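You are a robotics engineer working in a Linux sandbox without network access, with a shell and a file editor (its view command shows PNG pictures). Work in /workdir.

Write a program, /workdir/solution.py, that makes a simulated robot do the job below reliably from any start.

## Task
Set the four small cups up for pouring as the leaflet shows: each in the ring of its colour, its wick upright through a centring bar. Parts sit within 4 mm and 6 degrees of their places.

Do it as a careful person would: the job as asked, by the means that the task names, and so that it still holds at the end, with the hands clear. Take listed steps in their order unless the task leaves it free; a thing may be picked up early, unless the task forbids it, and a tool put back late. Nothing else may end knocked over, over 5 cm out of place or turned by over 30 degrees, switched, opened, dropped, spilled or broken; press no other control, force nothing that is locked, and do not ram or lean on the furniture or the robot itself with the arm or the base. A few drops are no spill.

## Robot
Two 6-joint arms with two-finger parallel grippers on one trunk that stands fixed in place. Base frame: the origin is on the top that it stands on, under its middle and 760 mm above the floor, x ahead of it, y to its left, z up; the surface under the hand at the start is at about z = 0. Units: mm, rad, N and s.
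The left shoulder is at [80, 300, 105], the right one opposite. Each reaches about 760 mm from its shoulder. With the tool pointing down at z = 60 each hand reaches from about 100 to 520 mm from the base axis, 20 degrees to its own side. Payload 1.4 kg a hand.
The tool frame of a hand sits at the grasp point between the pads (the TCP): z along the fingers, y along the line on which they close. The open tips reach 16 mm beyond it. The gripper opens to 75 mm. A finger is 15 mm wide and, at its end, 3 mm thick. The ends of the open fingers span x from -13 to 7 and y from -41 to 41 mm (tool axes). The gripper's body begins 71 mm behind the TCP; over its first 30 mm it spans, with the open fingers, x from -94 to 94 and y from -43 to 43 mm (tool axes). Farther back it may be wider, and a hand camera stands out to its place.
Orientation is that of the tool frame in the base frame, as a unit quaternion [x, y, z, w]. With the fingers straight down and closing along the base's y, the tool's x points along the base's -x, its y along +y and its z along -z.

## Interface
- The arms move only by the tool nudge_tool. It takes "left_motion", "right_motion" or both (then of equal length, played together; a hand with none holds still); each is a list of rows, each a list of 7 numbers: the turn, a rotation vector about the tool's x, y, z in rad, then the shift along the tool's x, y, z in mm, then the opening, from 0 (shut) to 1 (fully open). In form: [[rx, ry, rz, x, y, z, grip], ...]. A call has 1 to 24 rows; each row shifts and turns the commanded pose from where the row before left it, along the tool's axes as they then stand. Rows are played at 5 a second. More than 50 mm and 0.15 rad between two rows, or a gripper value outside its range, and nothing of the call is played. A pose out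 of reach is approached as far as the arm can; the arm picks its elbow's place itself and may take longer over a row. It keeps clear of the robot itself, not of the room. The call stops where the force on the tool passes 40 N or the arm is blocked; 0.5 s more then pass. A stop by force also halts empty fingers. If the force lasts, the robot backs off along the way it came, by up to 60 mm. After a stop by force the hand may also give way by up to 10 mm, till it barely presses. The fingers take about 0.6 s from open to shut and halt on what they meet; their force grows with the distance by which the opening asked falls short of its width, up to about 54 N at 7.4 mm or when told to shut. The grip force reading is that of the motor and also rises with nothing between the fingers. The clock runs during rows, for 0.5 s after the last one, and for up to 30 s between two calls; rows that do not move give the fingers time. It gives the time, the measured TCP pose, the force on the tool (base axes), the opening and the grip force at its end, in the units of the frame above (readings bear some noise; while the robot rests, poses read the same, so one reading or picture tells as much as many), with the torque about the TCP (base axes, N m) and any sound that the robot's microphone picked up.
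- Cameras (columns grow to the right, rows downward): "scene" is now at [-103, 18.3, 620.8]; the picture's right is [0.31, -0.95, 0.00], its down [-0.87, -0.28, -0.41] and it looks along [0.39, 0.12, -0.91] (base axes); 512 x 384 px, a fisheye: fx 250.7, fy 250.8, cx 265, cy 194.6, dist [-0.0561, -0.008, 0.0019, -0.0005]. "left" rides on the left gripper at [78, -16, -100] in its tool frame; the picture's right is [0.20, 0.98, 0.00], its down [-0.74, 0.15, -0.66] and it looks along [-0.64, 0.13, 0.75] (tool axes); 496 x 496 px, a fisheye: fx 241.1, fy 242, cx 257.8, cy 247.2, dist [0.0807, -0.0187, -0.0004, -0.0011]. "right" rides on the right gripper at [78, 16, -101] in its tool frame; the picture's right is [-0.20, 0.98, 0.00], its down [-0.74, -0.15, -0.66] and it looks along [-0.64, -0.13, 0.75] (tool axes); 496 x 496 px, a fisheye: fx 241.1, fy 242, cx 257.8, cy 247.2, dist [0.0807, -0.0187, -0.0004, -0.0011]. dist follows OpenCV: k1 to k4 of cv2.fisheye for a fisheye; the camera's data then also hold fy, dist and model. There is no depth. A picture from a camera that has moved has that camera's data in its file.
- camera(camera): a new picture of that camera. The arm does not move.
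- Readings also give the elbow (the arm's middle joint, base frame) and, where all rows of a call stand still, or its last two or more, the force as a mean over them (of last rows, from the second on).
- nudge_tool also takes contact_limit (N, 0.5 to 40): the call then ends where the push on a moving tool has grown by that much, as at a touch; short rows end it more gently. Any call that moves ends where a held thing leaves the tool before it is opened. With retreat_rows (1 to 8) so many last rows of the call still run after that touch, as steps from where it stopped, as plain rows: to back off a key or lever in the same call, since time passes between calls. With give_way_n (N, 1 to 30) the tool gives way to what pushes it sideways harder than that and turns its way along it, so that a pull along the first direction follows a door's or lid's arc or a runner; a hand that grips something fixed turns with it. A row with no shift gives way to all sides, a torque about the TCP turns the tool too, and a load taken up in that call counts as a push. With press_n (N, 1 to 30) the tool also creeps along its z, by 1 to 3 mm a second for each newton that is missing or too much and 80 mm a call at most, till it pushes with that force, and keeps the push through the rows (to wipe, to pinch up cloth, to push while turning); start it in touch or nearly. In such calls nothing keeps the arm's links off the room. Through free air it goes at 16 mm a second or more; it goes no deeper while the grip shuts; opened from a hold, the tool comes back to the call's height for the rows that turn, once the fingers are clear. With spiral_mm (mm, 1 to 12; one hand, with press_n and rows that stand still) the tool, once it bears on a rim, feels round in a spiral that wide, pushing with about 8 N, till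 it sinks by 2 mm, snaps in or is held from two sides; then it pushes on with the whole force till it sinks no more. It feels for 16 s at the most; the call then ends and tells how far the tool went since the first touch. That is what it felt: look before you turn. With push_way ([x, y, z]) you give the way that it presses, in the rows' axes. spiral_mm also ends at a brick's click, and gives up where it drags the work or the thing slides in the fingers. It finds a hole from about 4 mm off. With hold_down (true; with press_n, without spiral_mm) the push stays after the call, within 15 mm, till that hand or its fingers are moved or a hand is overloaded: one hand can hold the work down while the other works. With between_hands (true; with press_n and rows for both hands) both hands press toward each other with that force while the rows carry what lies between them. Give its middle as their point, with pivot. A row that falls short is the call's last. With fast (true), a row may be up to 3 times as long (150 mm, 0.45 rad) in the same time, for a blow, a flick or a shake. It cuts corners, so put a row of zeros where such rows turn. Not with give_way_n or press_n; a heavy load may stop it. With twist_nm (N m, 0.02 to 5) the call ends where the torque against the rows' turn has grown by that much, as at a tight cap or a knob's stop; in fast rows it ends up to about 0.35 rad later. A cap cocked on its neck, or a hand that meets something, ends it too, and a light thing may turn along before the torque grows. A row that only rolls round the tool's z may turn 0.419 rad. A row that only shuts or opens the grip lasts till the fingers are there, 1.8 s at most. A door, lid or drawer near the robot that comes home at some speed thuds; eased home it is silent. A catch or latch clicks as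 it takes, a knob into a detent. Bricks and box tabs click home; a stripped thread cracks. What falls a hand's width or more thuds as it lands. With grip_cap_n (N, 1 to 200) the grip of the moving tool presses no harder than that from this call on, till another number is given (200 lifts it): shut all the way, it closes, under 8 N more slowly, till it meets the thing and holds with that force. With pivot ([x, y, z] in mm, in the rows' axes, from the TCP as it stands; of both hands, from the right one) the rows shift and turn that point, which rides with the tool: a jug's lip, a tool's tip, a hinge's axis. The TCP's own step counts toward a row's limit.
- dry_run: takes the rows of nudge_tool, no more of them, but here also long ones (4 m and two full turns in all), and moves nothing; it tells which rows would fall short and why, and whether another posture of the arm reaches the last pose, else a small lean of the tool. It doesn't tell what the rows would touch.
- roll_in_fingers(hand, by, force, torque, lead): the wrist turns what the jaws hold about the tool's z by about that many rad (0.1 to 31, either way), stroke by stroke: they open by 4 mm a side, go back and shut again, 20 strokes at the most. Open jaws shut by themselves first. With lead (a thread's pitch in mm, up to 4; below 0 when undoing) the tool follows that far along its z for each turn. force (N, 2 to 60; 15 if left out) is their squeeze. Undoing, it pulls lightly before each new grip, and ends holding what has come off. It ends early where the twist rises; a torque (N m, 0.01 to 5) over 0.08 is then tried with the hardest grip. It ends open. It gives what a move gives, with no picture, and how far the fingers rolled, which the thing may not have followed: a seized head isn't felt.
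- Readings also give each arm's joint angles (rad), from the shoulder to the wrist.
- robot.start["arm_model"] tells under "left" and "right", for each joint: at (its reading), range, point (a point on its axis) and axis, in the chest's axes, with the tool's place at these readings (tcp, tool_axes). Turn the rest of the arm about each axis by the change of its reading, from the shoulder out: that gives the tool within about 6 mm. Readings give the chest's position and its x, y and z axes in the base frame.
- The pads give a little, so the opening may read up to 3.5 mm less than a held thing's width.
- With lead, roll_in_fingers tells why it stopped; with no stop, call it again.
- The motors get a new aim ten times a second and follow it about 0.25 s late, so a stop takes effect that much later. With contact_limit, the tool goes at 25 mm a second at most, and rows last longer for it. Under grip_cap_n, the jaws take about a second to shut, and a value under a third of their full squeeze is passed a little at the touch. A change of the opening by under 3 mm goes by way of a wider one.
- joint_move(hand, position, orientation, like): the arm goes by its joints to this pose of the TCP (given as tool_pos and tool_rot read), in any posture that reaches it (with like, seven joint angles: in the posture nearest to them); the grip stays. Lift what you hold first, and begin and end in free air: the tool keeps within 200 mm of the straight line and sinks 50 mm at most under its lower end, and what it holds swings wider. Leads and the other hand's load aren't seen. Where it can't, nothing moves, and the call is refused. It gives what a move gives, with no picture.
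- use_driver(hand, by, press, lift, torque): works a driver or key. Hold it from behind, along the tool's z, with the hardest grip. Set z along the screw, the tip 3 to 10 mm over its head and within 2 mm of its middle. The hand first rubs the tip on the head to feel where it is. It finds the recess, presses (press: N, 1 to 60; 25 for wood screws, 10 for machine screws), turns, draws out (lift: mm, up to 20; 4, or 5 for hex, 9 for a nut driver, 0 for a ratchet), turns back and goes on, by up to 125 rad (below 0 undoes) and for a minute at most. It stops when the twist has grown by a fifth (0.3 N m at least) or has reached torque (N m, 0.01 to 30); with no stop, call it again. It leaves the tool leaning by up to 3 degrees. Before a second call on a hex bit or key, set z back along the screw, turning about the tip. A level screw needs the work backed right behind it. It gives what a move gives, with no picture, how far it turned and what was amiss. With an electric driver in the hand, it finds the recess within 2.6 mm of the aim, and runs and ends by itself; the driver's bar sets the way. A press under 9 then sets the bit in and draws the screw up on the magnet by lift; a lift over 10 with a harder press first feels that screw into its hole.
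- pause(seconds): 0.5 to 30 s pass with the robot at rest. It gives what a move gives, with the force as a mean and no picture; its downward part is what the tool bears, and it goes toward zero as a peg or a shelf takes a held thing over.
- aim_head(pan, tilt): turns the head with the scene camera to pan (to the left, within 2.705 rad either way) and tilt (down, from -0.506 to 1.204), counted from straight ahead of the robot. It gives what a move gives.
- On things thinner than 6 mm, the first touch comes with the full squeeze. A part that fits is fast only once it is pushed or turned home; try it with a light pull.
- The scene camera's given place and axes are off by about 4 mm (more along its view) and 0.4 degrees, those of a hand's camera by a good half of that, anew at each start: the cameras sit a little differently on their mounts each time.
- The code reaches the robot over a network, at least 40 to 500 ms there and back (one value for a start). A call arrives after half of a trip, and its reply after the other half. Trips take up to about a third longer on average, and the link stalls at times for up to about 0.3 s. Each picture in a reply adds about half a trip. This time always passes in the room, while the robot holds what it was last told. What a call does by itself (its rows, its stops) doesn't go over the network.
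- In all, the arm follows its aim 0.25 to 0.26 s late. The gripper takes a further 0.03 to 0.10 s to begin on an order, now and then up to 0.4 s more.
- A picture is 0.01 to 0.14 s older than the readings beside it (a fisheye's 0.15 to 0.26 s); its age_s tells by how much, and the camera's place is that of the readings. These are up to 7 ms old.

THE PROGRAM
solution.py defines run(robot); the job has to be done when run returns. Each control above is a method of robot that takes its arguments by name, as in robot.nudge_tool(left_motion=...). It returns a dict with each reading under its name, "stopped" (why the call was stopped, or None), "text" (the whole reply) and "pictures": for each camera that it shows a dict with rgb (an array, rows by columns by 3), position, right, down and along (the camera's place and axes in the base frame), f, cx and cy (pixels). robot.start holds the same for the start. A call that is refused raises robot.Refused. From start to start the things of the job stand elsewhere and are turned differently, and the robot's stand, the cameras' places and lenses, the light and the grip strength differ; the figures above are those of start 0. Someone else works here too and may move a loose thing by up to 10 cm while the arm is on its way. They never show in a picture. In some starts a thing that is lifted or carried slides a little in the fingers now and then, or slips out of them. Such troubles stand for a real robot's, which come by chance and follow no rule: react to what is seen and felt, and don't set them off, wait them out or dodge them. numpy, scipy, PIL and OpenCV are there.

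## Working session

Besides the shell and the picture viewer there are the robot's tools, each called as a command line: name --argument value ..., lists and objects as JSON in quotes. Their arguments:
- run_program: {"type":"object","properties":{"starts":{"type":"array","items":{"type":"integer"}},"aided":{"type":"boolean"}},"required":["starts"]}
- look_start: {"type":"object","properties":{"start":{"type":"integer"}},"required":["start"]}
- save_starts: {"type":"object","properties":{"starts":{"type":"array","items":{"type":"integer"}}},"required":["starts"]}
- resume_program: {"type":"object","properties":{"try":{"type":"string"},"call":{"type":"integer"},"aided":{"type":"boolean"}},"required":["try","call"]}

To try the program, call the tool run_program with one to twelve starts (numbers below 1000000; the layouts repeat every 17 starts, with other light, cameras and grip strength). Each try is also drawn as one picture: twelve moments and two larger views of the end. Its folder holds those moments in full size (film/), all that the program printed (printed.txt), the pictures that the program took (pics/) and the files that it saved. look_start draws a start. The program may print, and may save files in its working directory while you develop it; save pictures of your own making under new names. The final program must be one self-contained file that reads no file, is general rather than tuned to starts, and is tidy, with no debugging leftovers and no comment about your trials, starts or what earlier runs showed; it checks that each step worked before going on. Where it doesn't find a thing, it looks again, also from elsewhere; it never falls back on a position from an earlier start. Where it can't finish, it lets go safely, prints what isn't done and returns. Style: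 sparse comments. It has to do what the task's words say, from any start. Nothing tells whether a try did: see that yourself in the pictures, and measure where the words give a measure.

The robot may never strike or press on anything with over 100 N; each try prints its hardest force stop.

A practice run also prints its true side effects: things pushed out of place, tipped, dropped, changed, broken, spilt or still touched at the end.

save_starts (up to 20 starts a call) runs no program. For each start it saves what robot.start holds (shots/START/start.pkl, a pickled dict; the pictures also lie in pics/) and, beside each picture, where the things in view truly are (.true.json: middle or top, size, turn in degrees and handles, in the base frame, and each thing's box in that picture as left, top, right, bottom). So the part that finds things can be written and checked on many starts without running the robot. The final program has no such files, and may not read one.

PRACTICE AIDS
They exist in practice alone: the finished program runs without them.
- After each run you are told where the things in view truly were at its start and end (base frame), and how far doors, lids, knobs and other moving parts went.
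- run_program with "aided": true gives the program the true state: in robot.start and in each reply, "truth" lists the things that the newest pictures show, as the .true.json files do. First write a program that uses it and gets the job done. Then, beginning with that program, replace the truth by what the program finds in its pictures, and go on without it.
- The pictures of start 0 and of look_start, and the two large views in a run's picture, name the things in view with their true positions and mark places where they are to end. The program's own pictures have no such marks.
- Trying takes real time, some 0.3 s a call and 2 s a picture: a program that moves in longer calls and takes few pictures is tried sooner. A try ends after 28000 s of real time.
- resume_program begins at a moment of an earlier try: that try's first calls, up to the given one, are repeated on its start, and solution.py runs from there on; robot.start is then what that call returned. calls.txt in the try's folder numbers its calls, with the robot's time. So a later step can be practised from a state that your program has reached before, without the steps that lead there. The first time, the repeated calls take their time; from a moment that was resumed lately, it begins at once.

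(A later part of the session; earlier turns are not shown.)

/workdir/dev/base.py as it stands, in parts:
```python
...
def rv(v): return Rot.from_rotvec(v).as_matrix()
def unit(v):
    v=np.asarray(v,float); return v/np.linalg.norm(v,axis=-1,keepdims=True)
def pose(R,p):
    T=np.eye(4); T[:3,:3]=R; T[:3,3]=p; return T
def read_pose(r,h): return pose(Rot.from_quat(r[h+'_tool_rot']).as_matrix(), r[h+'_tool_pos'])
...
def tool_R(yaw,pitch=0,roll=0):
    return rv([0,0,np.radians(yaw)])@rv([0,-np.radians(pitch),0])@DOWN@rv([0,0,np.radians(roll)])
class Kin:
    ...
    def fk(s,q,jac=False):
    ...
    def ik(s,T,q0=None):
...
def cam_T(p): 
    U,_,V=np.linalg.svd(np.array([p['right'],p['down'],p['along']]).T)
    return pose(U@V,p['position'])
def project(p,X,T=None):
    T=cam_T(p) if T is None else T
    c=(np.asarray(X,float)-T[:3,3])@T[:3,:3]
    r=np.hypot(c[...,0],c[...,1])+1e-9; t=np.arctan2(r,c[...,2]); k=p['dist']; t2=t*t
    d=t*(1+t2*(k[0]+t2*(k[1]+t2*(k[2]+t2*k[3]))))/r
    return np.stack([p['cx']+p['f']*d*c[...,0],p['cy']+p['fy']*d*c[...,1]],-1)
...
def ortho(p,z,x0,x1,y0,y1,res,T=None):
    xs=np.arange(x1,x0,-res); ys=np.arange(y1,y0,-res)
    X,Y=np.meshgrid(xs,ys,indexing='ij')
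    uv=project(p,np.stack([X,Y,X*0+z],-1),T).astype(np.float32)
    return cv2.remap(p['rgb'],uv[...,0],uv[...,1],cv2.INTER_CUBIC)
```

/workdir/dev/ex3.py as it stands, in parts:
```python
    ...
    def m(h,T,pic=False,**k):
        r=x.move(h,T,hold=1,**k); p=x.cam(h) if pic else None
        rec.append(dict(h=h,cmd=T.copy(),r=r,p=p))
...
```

```bash
cd /workdir/dev; stat -c '%y %n' ../runs/006_start*/log.pkl; cat > t2.py <<'E'
from base import *
np.set_printoptions(precision=2,suppress=True,linewidth=200)
L=pickle.load(open('../runs/006_start1/log.pkl','rb'))
for h in ('left',):
    K=Kin(L['start'],h); qp=None
    for e in L['rec']:
        if e['h']!=h: continue
        q=np.array(e['r'][h+'_joint angles'])[[0,1,3,4,5,6]]
        qc,_=K.ik(e['cmd'],q); qm,_=K.ik(read_pose(e['r'],h),q)
        if qp is not None: print('dq',np.round(1000*(q-qp)).astype(int),'\tcmd-q',np.round(1000*(qc-q)).astype(int), '\tdcmd',np.round(1000*(qc-qcp)).astype(int),np.round(K.fk(q)[:3,3]-read_pose(e['r'],h)[:3,3],1))
        qp=q;qcp=qc
E
python t2.py
```

```text
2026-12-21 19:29:35.413915547 +0000 ../runs/006_start1/log.pkl
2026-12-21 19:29:48.921915547 +0000 ../runs/006_start16/log.pkl
dq [ 995   70   61 -301    5   -3] 	cmd-q [  8  19 -31 -19   7 -16] 	dcmd [1014  103   10 -287    0    1] [ 0. -0. -0.]
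dq [ -96  264 -312  220   82  789] 	cmd-q [ -8  17 -22  22  11  19] 	dcmd [-112  262 -303  261   86  824] [ 0.2  0.2 -0.9]
dq [ -33  103 -126   86  -82  -34] 	cmd-q [ -5  31 -46  39 -16 -22] 	dcmd [ -30  117 -150  103 -109  -75] [ 0.3  0.  -0.4]
dq [  80   52  -73  106   -4 -104] 	cmd-q [  1  18 -14  19  -4 -23] 	dcmd [  86   38  -41   86    8 -105] [ 0.4 -0.2 -0.6]
dq [  206    92    15   -17    16 -1494] 	cmd-q [  7 -46  30 -33  14 -26] 	dcmd [  212    28    60   -69    33 -1498] [-0.  -0.3 -0.3]
dq [-139 -527  548 -498 -223  459] 	cmd-q [ -9 -27  27 -35 -15  20] 	dcmd [-155 -508  545 -500 -252  506] [ 0.2 -0.6  0.5]
dq [  45  145  -43   67  144 -217] 	cmd-q [  8  15 -23  24  20 -21] 	dcmd [  62  187  -93  126  179 -258] [-0.  -0.2  0.2]
dq [  -7   -1   28 -147  163  482] 	cmd-q [ -6 -27  21 -30  17  21] 	dcmd [ -21  -43   71 -201  160  524] [ 0.2 -0.1 -0.2]
dq [  91   12 -150   86  141  169] 	cmd-q [  0  15 -12  23  15  17] 	dcmd [  97   54 -183  140  139  165] [-0.2  0.1 -0.2]
dq [-183  -60   24  115 -103  367] 	cmd-q [ -9 -25  20  23 -17  22] 	dcmd [-192 -101   56  114 -135  372] [-0.1 -0.3  0.5]
dq [ 134  -55  237 -257   82 -356] 	cmd-q [  5 -29  18 -31  13 -22] 	dcmd [ 148  -58  236 -311  112 -401] [ 0.2 -0.2 -0.2]
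dq [ -59  -13  -85  112 -380 -641] 	cmd-q [-11   1 -21  29 -20 -25] 	dcmd [ -76   16 -124  172 -413 -644] [-0.2 -0.3 -0.3]
dq [ -40  435 -653  523  193  435] 	cmd-q [ -5  22 -21  30  16  22] 	dcmd [ -34  456 -653  524  229  483] [ 0.1 -0.5 -0.1]
dq [-67  56  31 -40 -15 651] 	cmd-q [ -7  14  31 -33 -15  22] 	dcmd [ -68   48   83 -103  -46  651] [ 0.3 -0.2 -0.1]
dq [ 189  -89  158  -99   31 -882] 	cmd-q [  5 -38  24 -30  13 -26] 	dcmd [ 200 -141  151  -95   59 -930] [-0.1 -0.2 -0.3]
dq [-105 -227  279 -297   72  304] 	cmd-q [ -6 -32  22 -29  16  24] 	dcmd [-116 -221  277 -297   75  354] [ 0.1 -0.2 -0.4]
dq [ -61   21 -124   33 -115  347] 	cmd-q [ -8  11  -6  17 -14  26] 	dcmd [ -62   64 -152   79 -145  349] [ 0.3 -0.3 -0. ]
dq [  -5   80 -107   42   10    4] 	cmd-q [ -5  20 -22  25  21  -2] 	dcmd [  -3   89 -123   51   45  -23] [ 0.2 -0.2  0.2]
dq [ 3  0 -1  2 12  0] 	cmd-q [ 1 -1  4 18 15  7] 	dcmd [  9 -21  25  -6   6   8] [ 0.3  0.1 -0.1]
dq [-26 -37  85  -2  -3  -7] 	cmd-q [ -6 -33  14 -22  -5 -14] 	dcmd [-33 -69  95 -41 -23 -28] [-0.1 -0.6 -0. ]
dq [-10 -15  26 -26 -44  -4] 	cmd-q [ -9 -37  19 -30 -13 -11] 	dcmd [-12 -19  31 -34 -53  -2] [-0.5 -0.2 -0.3]
dq [ -2 -25  27 -19   0   2] 	cmd-q [ -2 -27   9 -18  11  11] 	dcmd [  5 -15  17  -7  24  24] [ 0.3 -0.1  0.2]
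dq [  7   2   7 -42  32   2] 	cmd-q [ 14  -7   6 -25  23  14] 	dcmd [ 22  22   4 -49  44   5] [ 0.1 -0.1 -0.4]
dq [  3   0  61 -49  24   0] 	cmd-q [ 12 -31   9 -26  17  18] 	dcmd [  2 -23  64 -50  18   4] [ 0.5 -0.  -0.7]
dq [ 9 -2  0 -2  3  2] 	cmd-q [  9 -27  -1  -6  13  18] 	dcmd [  5   2 -10  18  -1   2] [-0.2  0.1 -0.1]
dq [ 7 -3 -2  0  6  7] 	cmd-q [ 12 -27   0   1  17  15] 	dcmd [10 -3 -1  7 10  5] [ 0.4 -0.   0.1]
dq [5 0 0 0 3 5] 	cmd-q [ 11 -28  -4   5  14  11] 	dcmd [ 4 -1 -5  4 -1  0] [ 0.5 -0.  -0.1]
dq [ 4  0  0  0 -2  2] 	cmd-q [ 10 -26 -14  15   9  13] 	dcmd [ 3  2 -9 10 -7  4] [ 0.1 -0.3 -0.1]
dq [3 0 0 0 0 0] 	cmd-q [  9 -29 -11  13   5  13] 	dcmd [ 2 -3  3 -2 -4  0] [ 0.  -0.4 -0.3]
dq [ -9 -44  54 -35 -27   0] 	cmd-q [ -7 -31  19 -29 -12  21] 	dcmd [-25 -45  85 -77 -43   7] [ 0.4 -0.1 -0. ]
dq [  4 -66 112 -66  -9  22] 	cmd-q [ -2 -35  23 -31 -16  14] 	dcmd [  9 -70 115 -68 -13  15] [ 0.3  0.1 -0.8]
dq [ -4 -94 127 -63 -42   4] 	cmd-q [-10 -28  22 -31 -17  14] 	dcmd [-13 -87 126 -63 -43   4] [-0.1 -0.1 -0. ]
dq [-1  1  0 -3 -2  2] 	cmd-q [ -9  -6 -15 -14 -12  13] 	dcmd [  0  22 -36  13   4   1] [-0.1 -0.3 -0. ]
dq [0 0 0 0 2 5] 	cmd-q [  0  -2 -31 -10   0  16] 	dcmd [  8   4 -16   5  13   8] [ 0.3  0.2 -0.4]
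dq [ 5  0 -9  0  0 16] 	cmd-q [  6   1 -27 -20   0  14] 	dcmd [ 12   3  -5 -10   0  14] [ 0.2  0.2 -0. ]
dq [ -5   0 -21  -2 -32   5] 	cmd-q [ -3  12 -22 -15 -12  17] 	dcmd [-14  11 -16   3 -44   8] [ 0.  -0.4  0.4]
dq [ -4   0   0  -3 -12   9] 	cmd-q [ -9  -2  -2 -30 -13  17] 	dcmd [-10 -13  20 -18 -13   9] [-0.1 -0.6  0.2]
dq [-7  0  2 -6 -7 -2] 	cmd-q [-10   4  10 -28 -20  -4] 	dcmd [ -8   6  13  -4 -14 -22] [ 0.2 -0.2  0. ]
dq [12  2 -2  2  6 15] 	cmd-q [ 12  10  10 -16  17  17] 	dcmd [34  8 -2 14 43 36] [ 0.1 -0.2 -0.3]
dq [  0  26 -41  11   8  -1] 	cmd-q [ 10  20 -18  20  15   4] 	dcmd [ -2  35 -69  48   5 -14] [-0.2 -0.2  0. ]
dq [ -1  14 -20   8   0   0] 	cmd-q [  6  15 -15  19  16   3] 	dcmd [ -5  10 -17   7   1   0] [ 0.1 -0.2  0.4]
dq [ -2   4 -12  18   2  -2] 	cmd-q [  0  20 -22  21  15 -16] 	dcmd [ -8   9 -19  20   1 -21] [-0.2 -0.  -0.4]
dq [ 0  1 -3  0  3  0] 	cmd-q [  0  22 -22  18  19 -14] 	dcmd [ 0  3 -3 -3  7  1] [-0.3 -0.4  0.3]
dq [ 0  6 -9  0  0  0] 	cmd-q [  1  21 -24  20  19 -18] 	dcmd [  0   5 -10   3   0  -3] [-0.2 -0.5 -0.1]
dq [  2  14 -37  24  11   0] 	cmd-q [  3  25 -30  31  19 -14] 	dcmd [  4  18 -43  35  11   4] [-0.2 -0.5  0.1]
dq [  0   7 -21  14  28  -5] 	cmd-q [  8  26 -29  29  18 -19] 	dcmd [  5   8 -20  12  27 -10] [-0.  -0.5  0.2]
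dq [ 5  0 60 -7  5  2] 	cmd-q [ 12 -20  14 -29  17   6] 	dcmd [  8 -47 104 -65   5  27] [-0.2 -0.2 -0.8]
dq [  52  -35  -33  159   14 -351] 	cmd-q [  8 -25 -28  33  16 -23] 	dcmd [  48  -40  -75  221   12 -380] [ 0.5 -0.3 -0.5]
dq [-998 -136  -23  298   14   -9] 	cmd-q [ -8   8 -15  22   2 -14] 	dcmd [-1014  -103   -10   287     0    -1] [ 0.2 -0.3 -0.5]
```

```bash
cd /workdir; python - <<'E'
import pickle,cv2,numpy as np
ims=[]
for s in range(17):
    d=pickle.load(open(f'shots/{s}/start.pkl','rb'))
    for h in ('left','right'):
        im=d['pictures'][h]['rgb'][::-1,::-1,::-1][150:].copy()
        im=cv2.resize(im,None,fx=.62,fy=.62,interpolation=cv2.INTER_AREA); cv2.putText(im,str(s),(3,20),0,0.7,(0,0,255),2); ims.append(im)
while len(ims)%6: ims.append(ims[0]*0)
cv2.imwrite('dev/m.png',np.vstack([np.hstack(ims[i:i+6]) for i in range(0,len(ims),6)]))
E
```

```text
(no output)
```

View /workdir/dev/m.png

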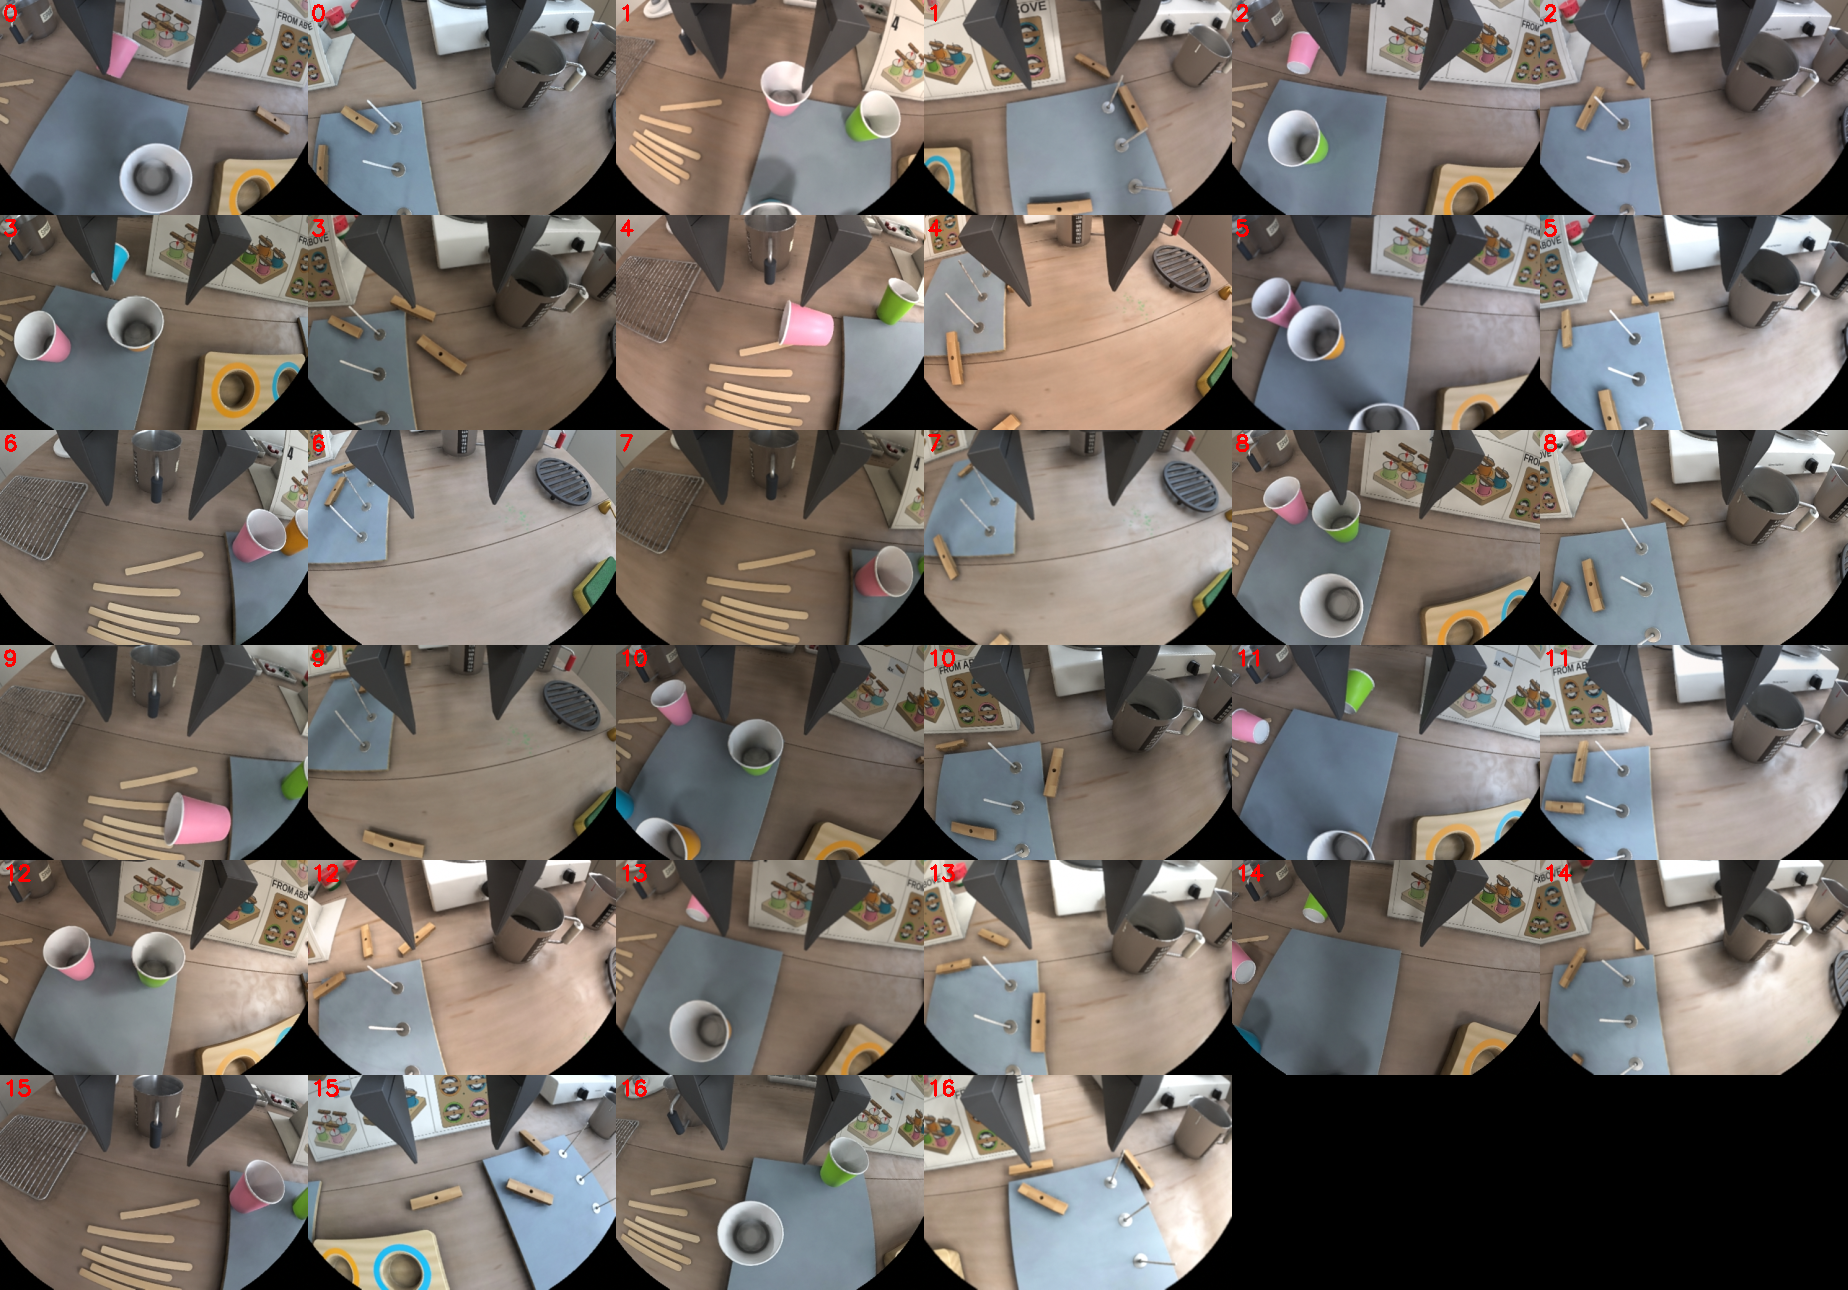

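```bash
cd /workdir/dev; cat > t3.py <<'E'
from base import *
from scipy.optimize import least_squares
from scipy.ndimage import map_coordinates, gaussian_filter1d
np.set_printoptions(precision=2,suppress=True,linewidth=200)
def feats(rgb):
    f=rgb.astype(np.float32); R,G,B=f[...,0],f[...,1],f[...,2]; s=R+G+B+30
    return dict(pink=(R+B-2*G)/s*1.6,green=(2*G-R-B)/s,blue=(B-R)/s*.7,orange=(R-B)/s*1.2)
def masks(rgb):
    h,s,v=cv2.split(cv2.cvtColor(cv2.GaussianBlur(rgb,(3,3),0),cv2.COLOR_RGB2HSV).astype(int))
    return dict(pink=(h>150)&(h<174)&(s>50)&(v>70),green=(h>32)&(h<60)&(s>110)&(v>60),blue=(h>88)&(h<108)&(s>150)&(v>70),orange=(h>12)&(h<28)&(s>160)&(v>110))
RINGS=dict(orange=(-1,1),blue=(1,1),green=(-1,-1),pink=(1,-1))
def delta(x): return pose(rv(x[3:6]),x[:3])
a=np.linspace(0,2*np.pi,48,endpoint=False); C=np.c_[np.cos(a),np.sin(a),0*a]; Tn=np.c_[-np.sin(a),np.cos(a),0*a]
def ap(T,P): return P@T[:3,:3].T+T[:3,3]
def search(F,uv,n,L):
    t=np.arange(-L,L+.01,.5); P=uv[:,None]+n[:,None]*t[:,None]
    pr=map_coordinates(F,[P[...,1],P[...,0]],order=1,mode='nearest')
    g=-gaussian_filter1d(pr,1.6,axis=1,order=1,mode='nearest')*2
    k=np.clip(np.argmax(g,1),1,len(t)-2); i=np.arange(len(k)); a,b,c=g[i,k-1],g[i,k],g[i,k+1]
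    d=np.clip((a-c)/(2*(a-2*b+c)-1e-9),-1,1)
    return uv+n*(t[k]+d*.5)[:,None],b
def fitjig(p,Tj,sp=45,ro=35,free=False,dbg=None):
    F=feats(p['rgb']); M=masks(p['rgb']); T0=cam_T(p)
    best=(-1,)
    Mb={c:cv2.GaussianBlur(M[c].astype(np.float32),(0,0),2) for c in M}
    pts={c:ap(Tj,C[::2]*31+[sp*RINGS[c][0],sp*RINGS[c][1],0]) for c in RINGS}
    for rx in np.radians(np.arange(-8,8.1,1)):
        for ry in np.radians(np.arange(-8,8.1,1)):
            T=T0@pose(rv([rx,ry,0]),[0,0,0]); sc=0
            for c in RINGS:
                uv=project(p,pts[c],T); sc+=map_coordinates(Mb[c],[uv[:,1],uv[:,0]],order=0).sum()
            if sc>best[0]: best=(sc,T)
    T=best[1]
    for L in (10,6,4,2.5,2.5):
        PP=[];MM=[];NN=[]
        for c in RINGS:
            o=np.array([*RINGS[c],0]); P=ap(Tj,C*ro+o*sp); uv=project(p,P,T)
            t=unit(project(p,ap(Tj,C*ro+o*sp+Tn*.1),T)-uv); n=np.c_[t[:,1],-t[:,0]]
            n*=np.sign(((project(p,ap(Tj,C*(ro+.1)+o*sp),T)-uv)*n).sum(1))[:,None]
            m,g=search(F[c],uv,n,L); ins=m-n*2.5; out=m+n*2.5
            ok=(g>0.04)&(map_coordinates(M[c].astype(float),ins.T[::-1],order=0)>0)&(map_coordinates(p['rgb'][...,0],out.T[::-1],order=0)>100)
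            PP.append(np.c_[C,np.tile(o,(len(C),1))][ok]);MM.append(m[ok]);NN.append(n[ok])
        PP=np.vstack(PP);MM=np.vstack(MM);NN=np.vstack(NN)
        def res(x): return np.r_[((project(p,ap(Tj,PP[:,:3]*(ro+x[6])+PP[:,3:]*sp),T@delta(x))-MM)*NN).sum(1),x[:3]/30,x[6]*(.01 if free and L<5 else 100)]
        r=least_squares(res,np.zeros(7),loss='soft_l1',f_scale=L/8,x_scale=[1,1,1,.01,.01,.01,1]); T=T@delta(r.x); ro+=r.x[6]
    e=r.fun[:-4]
    if dbg is not None:
        im=cv2.resize(p['rgb'][...,::-1],None,fx=2,fy=2)
        for m in MM: cv2.circle(im,tuple(np.round(m*2+.5).astype(int)),1,(0,0,255),-1)
        dbg.append(im)
    return T,ro,len(e),np.median(abs(e)),np.sqrt(np.diag(np.linalg.inv(r.jac.T@r.jac)))*.3
if __name__=='__main__':
  for run in ('006_start1','006_start16'):
    L=pickle.load(open(f'../runs/{run}/log.pkl','rb'))
    jig=[t for t in L['start']['truth'] if t['name']=='pouring jig'][0]
    Tj=pose(rv([0,0,np.radians(jig['yaw'])]),[*jig['centre'][:2],28])
    out=[];dbg=[]
    for e in L['rec']:
        if e['p'] is None: continue
        T,ro,n,med,sd=fitjig(e['p'],Tj,free=True,dbg=dbg); T0=cam_T(e['p'])
        h=e['h']; Tt=read_pose(e['r'],h); E=T@np.linalg.inv(T0)
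        if run.endswith('t1'): print(h[0],'ro %.2f n %d med %.2f'%(ro,n,med),'cam',T[:3,3]-T0[:3,3],'tcp',(E@Tt)[:3,3]-Tt[:3,3],'rot',np.degrees(Rot.from_matrix(E[:3,:3]).as_rotvec()))
        out.append((e,T,n,med))
    pickle.dump(out,open(f'cal_{run}.pkl','wb'))
    cv2.imwrite('m.png',np.hstack(dbg[3:5]))
    for sp in (44,45,46): 
        T,ro,n,med,sd=fitjig(L['scene'],Tj,sp=sp,free=True); print(sp,ro,n,med,T[:3,3]-L['scene']['position'])
E
python t3.py
```

```text
l ro 34.09 n 152 med 0.10 cam [  7.44   0.62 -13.2 ] tcp [  8.53   7.31 -12.24] rot [ 3.24 -0.72  1.32]
l ro 34.19 n 164 med 0.14 cam [  8.52  -3.66 -13.68] tcp [ 10.55   6.71 -12.15] rot [ 3.65 -1.15  2.94]
l ro 34.05 n 165 med 0.10 cam [ 10.17  -2.25 -12.66] tcp [ 12.4    7.97 -12.28] rot [ 3.42 -0.87  3.07]
l ro 34.18 n 164 med 0.12 cam [-0.36  4.91 -5.12] tcp [  4.96  10.62 -10.51] rot [ 3.73 -0.29  3.37]
l ro 34.15 n 163 med 0.16 cam [ 0.45  1.12 -7.1 ] tcp [  5.4    5.4  -14.85] rot [3.73 0.35 2.58]
l ro 34.21 n 186 med 0.18 cam [-0.94  2.   -6.46] tcp [  4.12   6.34 -12.04] rot [2.76 0.95 3.23]
l ro 34.21 n 152 med 0.15 cam [ 2.53  1.08 -6.47] tcp [  4.76   5.84 -11.99] rot [3.13 0.37 1.58]
l ro 34.28 n 129 med 0.17 cam [ 4.92  0.16 -9.55] tcp [  8.92   4.95 -10.94] rot [ 1.95 -0.97  2.26]
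l ro 34.14 n 147 med 0.14 cam [  7.18  -1.37 -12.26] tcp [  9.78   5.87 -13.08] rot [ 3.41 -0.98  2.14]
l ro 34.15 n 152 med 0.13 cam [ 3.7   0.81 -9.27] tcp [  7.77   8.3  -14.67] rot [2.96 0.8  3.35]
l ro 34.16 n 142 med 0.16 cam [-2.4   1.63 -7.92] tcp [  5.85   5.66 -14.45] rot [3.11 0.34 4.14]
l ro 34.15 n 152 med 0.13 cam [ 2.77 -3.63 -9.04] tcp [  6.32   1.52 -11.29] rot [ 2.38 -0.92  1.65]
l ro 34.23 n 173 med 0.17 cam [ 5.47  0.92 -8.72] tcp [ 7.27  9.2  -9.37] rot [ 4.13 -0.8   1.27]
l ro 34.21 n 173 med 0.18 cam [ 1.01  1.66 -6.69] tcp [  6.7    8.99 -11.97] rot [ 3.49 -0.27  3.38]
l ro 34.19 n 150 med 0.14 cam [ 1.15  1.33 -7.98] tcp [  3.51   7.25 -13.47] rot [3.52 0.29 1.82]
l ro 34.24 n 121 med 0.11 cam [  3.95   0.93 -10.96] tcp [  7.15   7.23 -13.09] rot [ 3.05 -0.85  2.09]
l ro 34.20 n 134 med 0.11 cam [  2.65  -0.22 -10.27] tcp [  4.79   6.99 -14.73] rot [3.15 0.57 2.43]
l ro 34.17 n 115 med 0.09 cam [  5.47   2.59 -10.49] tcp [  7.84   9.63 -14.37] rot [2.81 0.48 2.59]
l ro 34.21 n 163 med 0.18 cam [ 4.2   0.28 -9.61] tcp [  6.71   8.31 -16.01] rot [4.09 0.89 2.73]
l ro 34.16 n 144 med 0.13 cam [  4.56  -0.64 -10.38] tcp [  7.35   6.48 -15.54] rot [3.35 0.61 2.66]
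l ro 34.17 n 133 med 0.15 cam [  5.21   0.02 -10.17] tcp [  8.11   7.17 -14.8 ] rot [2.9  0.65 2.83]
l ro 34.16 n 137 med 0.13 cam [  5.32   1.58 -10.01] tcp [  7.82   9.59 -15.39] rot [3.45 0.88 2.92]
r ro 34.20 n 170 med 0.19 cam [ 1.    1.4  -9.36] tcp [ 1.56  1.05 -9.3 ] rot [-0.06 -0.14 -0.25]
r ro 34.21 n 174 med 0.18 cam [  1.74   1.29 -10.21] tcp [ 2.8   1.38 -9.47] rot [-0.36 -1.07  0.65]
r ro 34.20 n 180 med 0.20 cam [-2.22  1.92 -9.41] tcp [-1.24  0.79 -9.66] rot [-0.68 -0.56 -0.1 ]
r ro 34.18 n 176 med 0.14 cam [-0.01 -1.09 -8.84] tcp [ 0.01 -1.12 -8.84] rot [-0.92 -0.7   1.03]
r ro 34.17 n 174 med 0.21 cam [ -0.9    0.84 -10.17] tcp [ -0.48  -0.19 -11.07] rot [-0.44  0.21 -0.44]
r ro 34.16 n 190 med 0.18 cam [  0.28  -1.8  -11.68] tcp [  1.17  -0.92 -10.39] rot [-0.59 -0.84  0.98]
r ro 34.16 n 161 med 0.16 cam [ 0.63  1.45 -6.73] tcp [ 2.07 -0.39 -9.05] rot [-1.06  0.36 -0.94]
r ro 34.21 n 188 med 0.20 cam [ 0.94 -1.58 -9.93] tcp [ 2.05 -0.61 -8.75] rot [-0.44 -0.69  0.99]
r ro 34.19 n 179 med 0.16 cam [  1.33   1.66 -10.06] tcp [ 3.62  0.42 -9.03] rot [-0.12 -0.92 -0.85]
r ro 34.18 n 188 med 0.23 cam [-0.52  0.6  -8.97] tcp [  0.59  -1.   -10.21] rot [-0.84 -0.14 -0.58]
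r ro 34.18 n 169 med 0.19 cam [ 2.77 -1.37 -9.03] tcp [  1.76  -1.15 -10.7 ] rot [-1.06  0.12  0.65]
r ro 34.22 n 166 med 0.13 cam [  0.89   3.61 -11.36] tcp [ 3.18  3.65 -9.83] rot [-0.04 -1.42  0.1 ]
r ro 34.19 n 189 med 0.20 cam [-2.53  0.56 -8.81] tcp [  0.01  -0.97 -10.45] rot [-1.02 -0.82 -0.81]
r ro 34.08 n 143 med 0.11 cam [ 0.6  -0.49 -9.5 ] tcp [ -0.68   1.35 -10.11] rot [-1.03 -0.26  1.36]
r ro 34.21 n 176 med 0.16 cam [ -0.72  -1.23 -13.74] tcp [  1.04  -2.08 -12.09] rot [-1.08 -1.12  0.58]
r ro 34.20 n 157 med 0.12 cam [-0.62 -0.03 -8.2 ] tcp [-0.17 -2.51 -8.34] rot [-0.85 -0.11 -0.73]
r ro 34.21 n 147 med 0.13 cam [-1.07  0.04 -9.43] tcp [-0.62  0.14 -8.99] rot [-0.29 -0.35  0.37]
r ro 34.22 n 149 med 0.13 cam [-0.15 -1.08 -8.54] tcp [-0.12 -2.28 -8.68] rot [-0.79 -0.02  0.05]
r ro 34.23 n 149 med 0.13 cam [-1.29 -0.08 -8.53] tcp [-0.88 -1.15 -8.37] rot [-0.9  -0.31  0.24]
r ro 34.22 n 151 med 0.12 cam [ 0.59 -1.66 -8.31] tcp [ 0.61 -2.3  -8.43] rot [-0.56 -0.04  0.12]
r ro 34.19 n 145 med 0.13 cam [-0.54 -0.91 -8.95] tcp [-0.15 -1.3  -8.58] rot [-0.43 -0.31  0.12]
r ro 34.23 n 158 med 0.15 cam [ 1.31 -1.28 -8.07] tcp [ 1.36 -1.91 -8.15] rot [-0.42 -0.03 -0.01]
44 34.25443287099761 85 0.08482373302394013 [ 25.95   0.33 -34.36]
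45 35.02907263413895 84 0.08704375502054204 [ 17.74   1.27 -22.07]
46 35.815612960654256 84 0.08768980835919876 [10.51  2.2  -8.68]
44 34.27059381282199 73 0.0538322174894668 [ 35.28   9.01 -23.8 ]
45 34.95303733973184 75 0.051709593104868265 [ 25.18   7.71 -15.37]
46 35.611039425790985 74 0.059514485633209734 [14.81  8.27 -7.87]
```

```bash
cd /workdir/dev; cat > t4.py <<'E'
from t3 import *
import sys
for run in ('006_start1','006_start16'):
    L=pickle.load(open(f'../runs/{run}/log.pkl','rb')); cal=pickle.load(open(f'cal_{run}.pkl','rb'))
    jig=[t for t in L['start']['truth'] if t['name']=='pouring jig'][0]
    Tj=pose(rv([0,0,np.radians(jig['yaw'])]),[*jig['centre'][:2],28])
    for h in ('left','right'):
        K=Kin(L['start'],h); D=[]
        X=np.linalg.inv(read_pose(L['start'],h))@cam_T(L['start']['pictures'][h])
        rec=[e for e in L['rec'] if e['h']==h]; cc=[c for c in cal if c[0]['h']==h]; qp=None; st=np.zeros(6); k=0
        Xs=[]
        for e in rec:
            q=np.array(e['r'][h+'_joint angles'])[[0,1,3,4,5,6]]; qc,_=K.ik(e['cmd'],q)
            if qp is not None: st=np.clip(st+(q-qp)/0.008,-1,1)
            qp=q
            if e['p'] is None: continue
            T=cc[k][1]; k+=1
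            F,J,P=K.fk(q,True)
            Xs.append(np.linalg.inv(read_pose(e['r'],h))@cam_T(e['p']))
            # gravity torque proxy
            pts=[(P[1]+P[2])/2,(P[2]+P[3])/2,P[3],P[4],P[5]+F[:3,2]*50]; ms=[1.2,1.0,.4,.4,.9]; first=[1,2,3,4,5]
            tau=np.array([sum(m*np.dot(J[3:,j],np.cross(p-P[j],[0,0,-9.81e-3])) for p,m,f in zip(pts,ms,first) if f>=j) for j in range(6)])
            D.append((q,st.copy(),tau,np.linalg.inv(Tj)@T,qc-q))
        print(run,h,'mount reading sd',np.std([x[:3,3] for x in Xs],0),np.mean([x[:3,3] for x in Xs],0))
        X=Xs[0].copy(); X[:3,3]=np.mean([x[:3,3] for x in Xs],0)
        def model(x,use):
            R=[]
            for q,st,tau,Tc,e in D:
                T=K.fk(q+x[:6]+use[0]*x[6:12]*st+use[1]*x[12:18]*tau+use[2]*x[28:34]*e*30)@X@delta(x[18:24])
                Tm=Tc.copy(); Tm[:3,3]*=x[27]+47/45; Tm=Tj@pose(rv([0,0,x[26]]),[x[24],x[25],0])@Tm
                # compare at the jig
                E=Tm@np.linalg.inv(T); c=Tj[:3,3]
                R.append(np.r_[ap(E,c)-c,Rot.from_matrix(E[:3,:3]).as_rotvec()*200])
            return np.array(R)
        pr=np.r_[[.04]*6,[.02]*6,[.005]*3,[.03]*3,2,2,2,.005,.005,.005,.3,.3,.005,.03,[.02]*6]
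        for use in ((0,0,0),(1,0,0),(0,1,0),(1,1,0),(0,1,1)):
            r=least_squares(lambda x:np.r_[model(x,use).ravel(),x/pr*.7],np.zeros(34),x_scale=pr)
            x=r.x;print(use,'rms',model(x,use).std(0),'sp %.2f'%(47+45*x[27]))
            if use in((1,1,0),): print('   off',x[:6]*1e3,'bl',x[6:12]*1e3,'c',x[12:18]*1e3,'mount',x[18:21],x[21:24]*1e3)
E
python t4.py
```

```text
006_start1 left mount reading sd [0.28 0.24 0.25] [  78.48  -16.31 -100.31]
(0, 0, 0) rms [1.56 1.84 1.27 1.44 1.65 2.41] sp 45.66
(1, 0, 0) rms [1.12 1.05 0.96 0.83 0.97 0.92] sp 45.72
(0, 1, 0) rms [1.53 1.86 1.03 1.37 1.53 2.42] sp 45.75
(1, 1, 0) rms [1.05 1.08 0.77 0.75 0.88 0.95] sp 45.79
   off [-7.65 43.49  9.92 21.46 47.85 33.16] bl [ -3.78  -0.7    1.58  -4.6   -5.22 -10.02] c [ -0.    -2.16  -0.41   2.34 -11.01   0.01] mount [-1.23  3.01  0.5 ] [-8.3  -1.73 -1.13]
(0, 1, 1) rms [0.98 0.91 0.58 0.67 0.78 0.92] sp 46.47
006_start1 right mount reading sd [0.44 0.28 0.27] [  78.4    15.46 -100.25]
(0, 0, 0) rms [1.17 1.34 0.76 1.03 1.41 2.05] sp 46.74
(1, 0, 0) rms [1.02 0.94 0.68 0.7  0.72 1.03] sp 46.46
(0, 1, 0) rms [1.05 1.36 0.73 0.94 1.14 1.95] sp 47.01
(1, 1, 0) rms [0.89 0.89 0.67 0.58 0.63 0.99] sp 46.80
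   off [ 4.31 -8.76 18.66 -9.51 13.26  7.02] bl [-3.24 -1.14 -0.88 -4.49 -4.09 -6.34] c [ 0.    0.27 -0.71 13.88 22.05  0.  ] mount [ 0.58 -0.38  0.9 ] [-3.36  2.95  2.15]
(0, 1, 1) rms [0.72 0.97 0.58 0.65 0.51 0.79] sp 46.80
006_start16 left mount reading sd [0.3  0.35 0.24] [  78.18  -16.32 -100.3 ]
(0, 0, 0) rms [0.85 0.93 0.9  0.69 0.87 1.51] sp 46.16
(1, 0, 0) rms [0.71 0.51 0.69 0.52 0.61 0.83] sp 46.09
(0, 1, 0) rms [0.88 0.93 0.85 0.69 0.86 1.48] sp 46.12
(1, 1, 0) rms [0.72 0.49 0.68 0.51 0.61 0.83] sp 46.09
   off [  -2.18   24.31   10.63   -2.24   -9.56 -103.7 ] bl [-2.37 -1.44  0.46 -2.1  -2.89 -5.14] c [-0.   -0.31 -1.09  1.09  6.58 -0.01] mount [-0.15 -0.38  0.14] [-8.9  -6.51 -3.38]
(0, 1, 1) rms [0.56 0.55 0.5  0.38 0.46 0.83] sp 46.41
006_start16 right mount reading sd [0.36 0.44 0.38] [  78.13   15.66 -100.19]
(0, 0, 0) rms [1.15 0.92 0.7  1.   0.71 1.54] sp 47.39
(1, 0, 0) rms [0.86 1.09 0.7  0.8  0.48 0.71] sp 46.97
(0, 1, 0) rms [1.1  0.73 0.47 0.78 0.64 1.57] sp 47.47
(1, 1, 0) rms [0.87 0.83 0.49 0.69 0.51 0.71] sp 47.01
   off [ -4.86 -16.49  40.16 -11.4   -6.43  15.63] bl [-2.75 -1.11 -0.36 -1.17 -3.64 -5.06] c [-0.    1.21 -3.59 18.5  12.64 -0.  ] mount [0.85 0.11 1.59] [-12.14   5.     3.83]
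(0, 1, 1) rms [0.73 0.61 0.51 0.61 0.38 0.56] sp 47.04
```

```bash
cd /workdir/dev; cat > t5.py <<'E'
from t3 import *
from scipy.sparse import lil_matrix
for run in ('006_start1','006_start16'):
  L=pickle.load(open(f'../runs/{run}/log.pkl','rb')); cal=pickle.load(open(f'cal_{run}.pkl','rb'))
  jig=[t for t in L['start']['truth'] if t['name']=='pouring jig'][0]
  Tj=pose(rv([0,0,np.radians(jig['yaw'])]),[*jig['centre'][:2],28])
  for h in ('left','right'):
    V=[]
    for e,T,n,med in cal:
        if e['h']!=h: continue
        p=e['p'];F=feats(p['rgb']); M=masks(p['rgb']);PP=[];MM=[];NN=[];ro=34.2;sp=45
        for ci,c in enumerate(RINGS):
            o=np.array([*RINGS[c],0]); uv=project(p,ap(Tj,C*ro+o*sp),T)
            t=unit(project(p,ap(Tj,C*ro+o*sp+Tn*.1),T)-uv); n=np.c_[t[:,1],-t[:,0]]
            n*=np.sign(((project(p,ap(Tj,C*(ro+.1)+o*sp),T)-uv)*n).sum(1))[:,None]
            m,g=search(F[c],uv,n,2.5); ins=m-n*2.5; out=m+n*2.5
            ok=(g>0.04)&(map_coordinates(M[c].astype(float),ins.T[::-1],order=0)>0)&(map_coordinates(p['rgb'][...,0],out.T[::-1],order=0)>100)
            PP.append(np.c_[C,np.tile([*o,ci],(len(C),1))][ok]);MM.append(m[ok]);NN.append(n[ok])
        V.append((p,T,np.vstack(PP),np.vstack(MM),np.vstack(NN)))
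    V=V[:14]
    def res(x,u):
        R=[]
        for i,(p,T,PP,MM,NN) in enumerate(V):
            p=dict(p); k=PP[:,6].astype(int)
            p['f']+=x[0]*u[0];p['fy']+=x[1]*u[0];p['cx']+=x[2]*u[0];p['cy']+=x[3]*u[0];p['dist']=p['dist']+np.r_[x[4]*u[0]*.01,0,0,0]
            R.append(((project(p,ap(Tj,PP[:,:3]*(34.2+x[5:9][k,None])+PP[:,3:6]*45+u[1]*x[9:21].reshape(4,3)[k]),T@delta(x[21+6*i:27+6*i]*[1,1,1,.01,.01,.01]))-MM)*NN).sum(1))
        return np.r_[np.concatenate(R),x[:21]*.05]
    for u in ((0,0),(1,0),(1,1)):
        r=least_squares(lambda x:res(x,u),np.zeros(21+6*len(V)),loss='soft_l1',f_scale=.3,max_nfev=12)
        print(run,h,u,'med %.3f'%np.median(abs(r.fun)),r.x[:5],r.x[5:9]+34.2,r.x[9:21] if u[1] else '')
  e,T,n,med=cal[3]; Tc=np.linalg.inv(Tj)@T; Tc[:3,3]*=46/45
  im=ortho(e['p'],0,-110,110,-110,110,.25,Tc)[...,::-1].copy()
  for v in (-95,95): 
    k=int((110-v)/.25); im[k,::6]=(0,0,255); im[::6,k]=(0,0,255)
  for o in RINGS.values():
    for r_ in (27,24): cv2.circle(im,(int((110-46*o[1])*4),int((110-46*o[0])*4)),r_*4,(255,0,0),1)
  cv2.imwrite(f'm_{run[-1]}.png',im)
cv2.imwrite('m.png',np.hstack([cv2.imread('m_1.png'),cv2.imread('m_6.png')]))
E
python t5.py
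```

```text
006_start1 left (0, 0) med 0.073 [0. 0. 0. 0. 0.] [34.21 33.93 34.17 34.57] 
006_start1 left (1, 0) med 0.073 [-0.06 -0.42 -0.15  0.81  0.08] [34.21 33.92 34.18 34.56] 
006_start1 left (1, 1) med 0.069 [ 0.39  0.32  2.1  -0.06 -0.1 ] [34.2  33.86 34.18 34.49] [-0.65 -0.54 -0.13 -0.7   0.44 -0.09  0.48 -0.52 -0.12  0.27  0.66  0.06]
006_start1 right (0, 0) med 0.075 [0. 0. 0. 0. 0.] [34.07 33.91 34.18 34.58] 
006_start1 right (1, 0) med 0.070 [ 0.61  0.82 -2.48 -2.01 -0.29] [34.04 33.92 34.19 34.59] 
006_start1 right (1, 1) med 0.063 [ 0.95  1.15  1.25 -1.91 -0.29] [34.   33.87 34.27 34.62] [-0.14 -0.4   0.18 -0.32 -0.02 -0.01 -0.01 -0.39 -0.16  0.17  0.13 -0.2 ]
006_start16 left (0, 0) med 0.066 [0. 0. 0. 0. 0.] [34.32 34.18 34.24 34.5 ] 
006_start16 left (1, 0) med 0.066 [-0.01 -0.43 -0.94  1.09  0.11] [34.31 34.17 34.24 34.5 ] 
006_start16 left (1, 1) med 0.064 [ 0.39  0.4   1.71  1.22 -0.01] [34.3  34.18 34.2  34.41] [ 0.05  0.02  0.08  0.21 -0.08 -0.24 -0.02  0.08  0.06 -0.25 -0.02  0.1 ]
006_start16 right (0, 0) med 0.080 [0. 0. 0. 0. 0.] [33.96 33.79 34.09 34.64] 
006_start16 right (1, 0) med 0.081 [ 0.26  0.52 -1.16 -1.74 -0.22] [33.95 33.81 34.1  34.64] 
006_start16 right (1, 1) med 0.075 [ 0.32  0.31  1.43 -1.36 -0.15] [33.95 33.85 34.19 34.62] [-0.22 -0.3   0.29 -0.3  -0.02 -0.25 -0.3  -0.31 -0.06 -0.07 -0.05  0.08]
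```

View /workdir/dev/m.png

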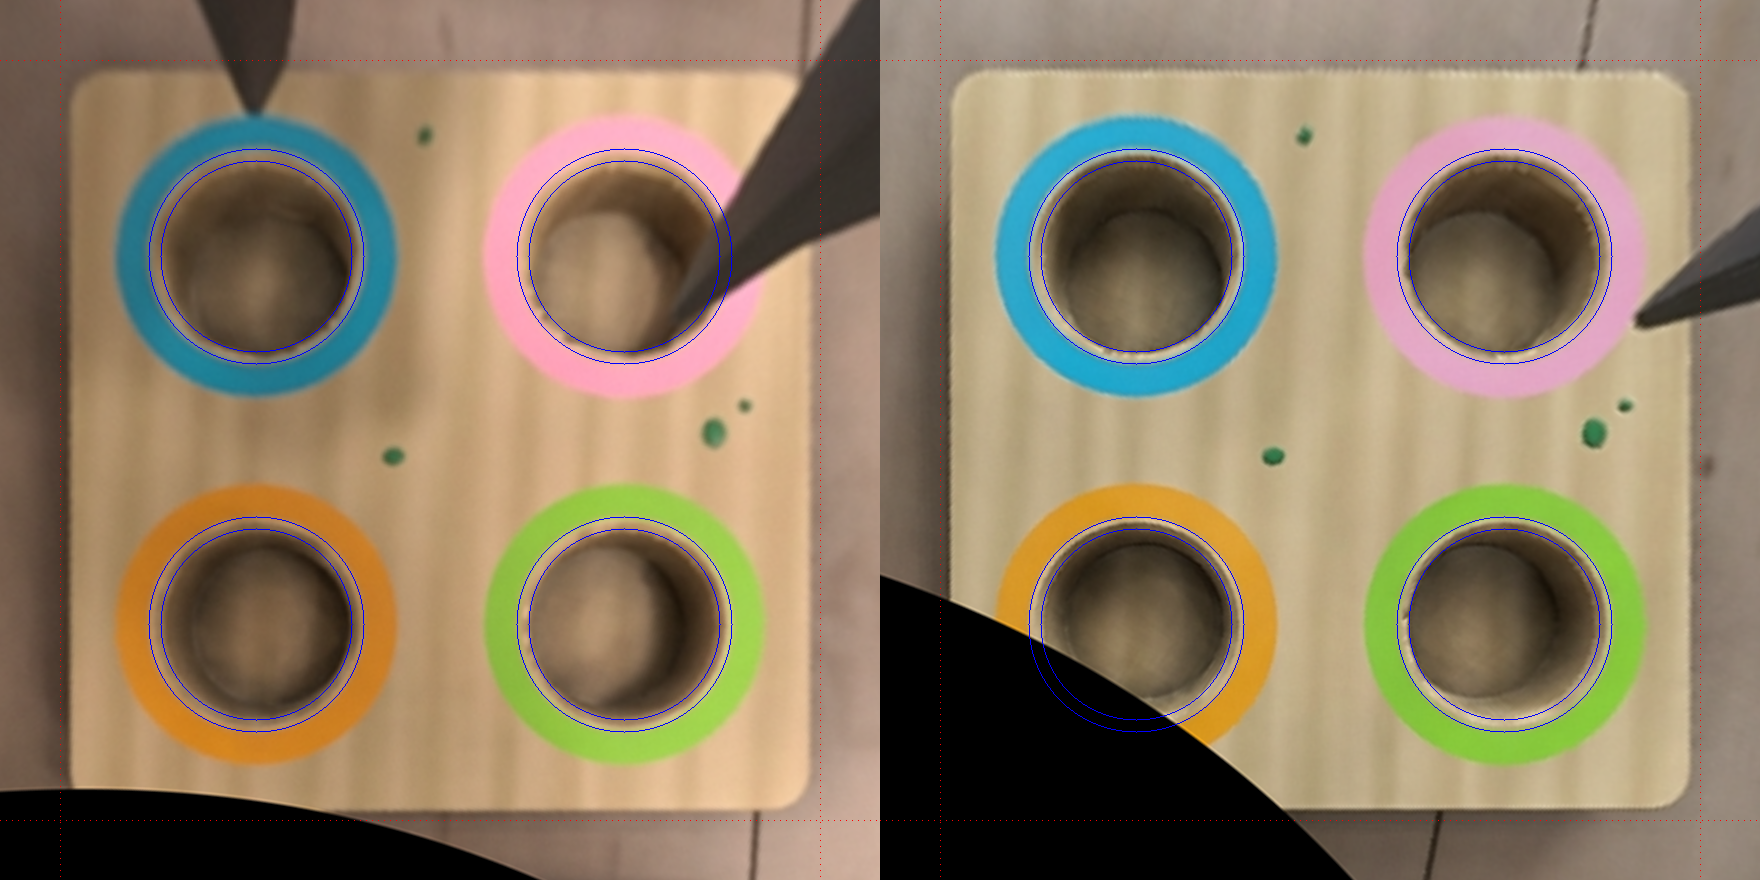

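```bash
cd /workdir
cat > dev/ex4.py <<'E'
np.set_printoptions(precision=2,suppress=True,linewidth=200)
class Arm:
    def __init__(s,robot,h,log):
        s.r=robot;s.h=h;s.K=Kin(robot.start,h);s.log=log;s.read(robot.start);s.qc=s.q.copy();s.g=1.
        s.up=np.array([9,20,20,25,16,20])*1e-3; s.dn=-np.array([9,30,24,30,16,20])*1e-3
    def read(s,r): s.q=np.array(r[s.h+'_joint angles'])[[0,1,3,4,5,6]]
    def play(s,Q,tag,hold=1,**kw):
        rows=[];A=s.K.fk(s.qc);qp=s.qc
        for q in Q:
            B=s.K.fk(q);D=np.linalg.inv(A)@B
            n=int(np.ceil(max(1e-3,np.linalg.norm(D[:3,3])/44,Rot.from_matrix(D[:3,:3]).magnitude()/.135)))
            for i in range(n):
                B=s.K.fk(qp+(q-qp)*(i+1)/n);D=np.linalg.inv(A)@B;A=B
                rows.append([*map(float,Rot.from_matrix(D[:3,:3]).as_rotvec()),*map(float,D[:3,3]),s.g])
            qp=q
        rows+=[[0]*6+[s.g]]*hold;q0=s.q
        for i in range(0,len(rows),24):
            r=s.r.nudge_tool(**{s.h+'_motion':rows[i:i+24]},**kw)
            if r['stopped'] or 'short' in r['text']: print(tag,r['stopped'],[l for l in r['text'].split('\n') if 'short' in l])
        s.qc=Q[-1].copy();s.read(r);s.log.append(dict(h=s.h,tag=tag,q=s.q,qc=s.qc,Q=Q,q0=q0,r=r))
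    def go(s,qt,tag,step=.1):
        d=qt-s.q;sg=np.where(abs(d)>.001,np.sign(d),0);off=np.where(sg>0,s.up,np.where(sg<0,s.dn,np.clip(s.qc-s.q,.7*s.dn,.7*s.up)))
        n=int(np.ceil(abs(d).max()/step+1e-6));q0=s.q
        s.play([s.q+off*.8]+[s.q+d*(i+1)/n+off for i in range(n)],tag)
        s.log[-1]['qt']=qt
        m=s.q-q0;e=s.qc-s.q
        s.up=np.where((m>.002)&(sg>0),.3*s.up+.7*e,s.up);s.dn=np.where((m<-.002)&(sg<0),.3*s.dn+.7*e,s.dn)
    def pic(s):
        p=s.r.camera(camera=s.h);s.log[-1]['p']=p['pictures'][s.h];s.log[-1]['truth']=p.get('truth')
def run(robot):
    log=[];rng=np.random.default_rng(1)
    jig=[t for t in robot.start['truth'] if t['name']=='pouring jig'][0]; c=np.array(jig['centre'])
    A={h:Arm(robot,h,log) for h in ('left','right')}
    def scene():
        p=robot.camera(camera='scene');log.append(dict(h='scene',tag='scene',p=p['pictures']['scene'],truth=p['truth'],qs={h:A[h].q for h in A}))
    def polar(h,az,r,z,pit,roll=0):
        sy=300 if h=='left' else -300;a=np.radians(az)
        return A[h].K.ik(pose(tool_R(az,pit,roll),[60+r*np.cos(a),sy+r*np.sin(a),z]))[0]
    robot.aim_head(pan=0,tilt=1.0);scene()
    for h,sg in (('left',1),('right',-1)):
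        a=A[h]
        for az in (-40,0,45,90):
            a.go(polar(h,sg*az,230,190,12),'survey');a.pic()
    scene()
    h='left' if c[1]>0 else 'right';a=A[h];sy=300 if h=='left' else -300
    az=np.degrees(np.arctan2(c[1]-sy,c[0]-60));r=np.hypot(c[1]-sy,c[0]-60)
    a.go(polar(h,az,r,190,15),'via');a.go(polar(h,az,r+10,135,10),'via');scene()
    sg=np.array([1,-1,1,-1,1,1]);q=a.qc.copy()
    for k in [30,45,30,15,5,-5,-15,-22,-30,-38,-45,-30,-15,0,10,18,26,34,45]:
        a.play([q+sg*k*1e-3*np.array([.7,1,1,1,1,1.2])],'sweep');a.pic()
    a.g=.5
    for i in range(4):
        qt=polar(h,az+rng.normal()*2,r+rng.normal()*10,135,10)
        for k in range(3): a.go(qt,'servo%d'%k,.03)
        a.pic();a.g=[.25,0,.75,1][i]
    pickle.dump(dict(start=robot.start,log=log),open('log.pkl','wb'))
E
cat dev/base.py dev/ex4.py > solution.py; (for i in $(seq 60); do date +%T; top -bn1 | sed -n '3p;8,10p'; sleep 20; done > /tmp/top.log 2>&1 &)
```

```text
(no output)
```

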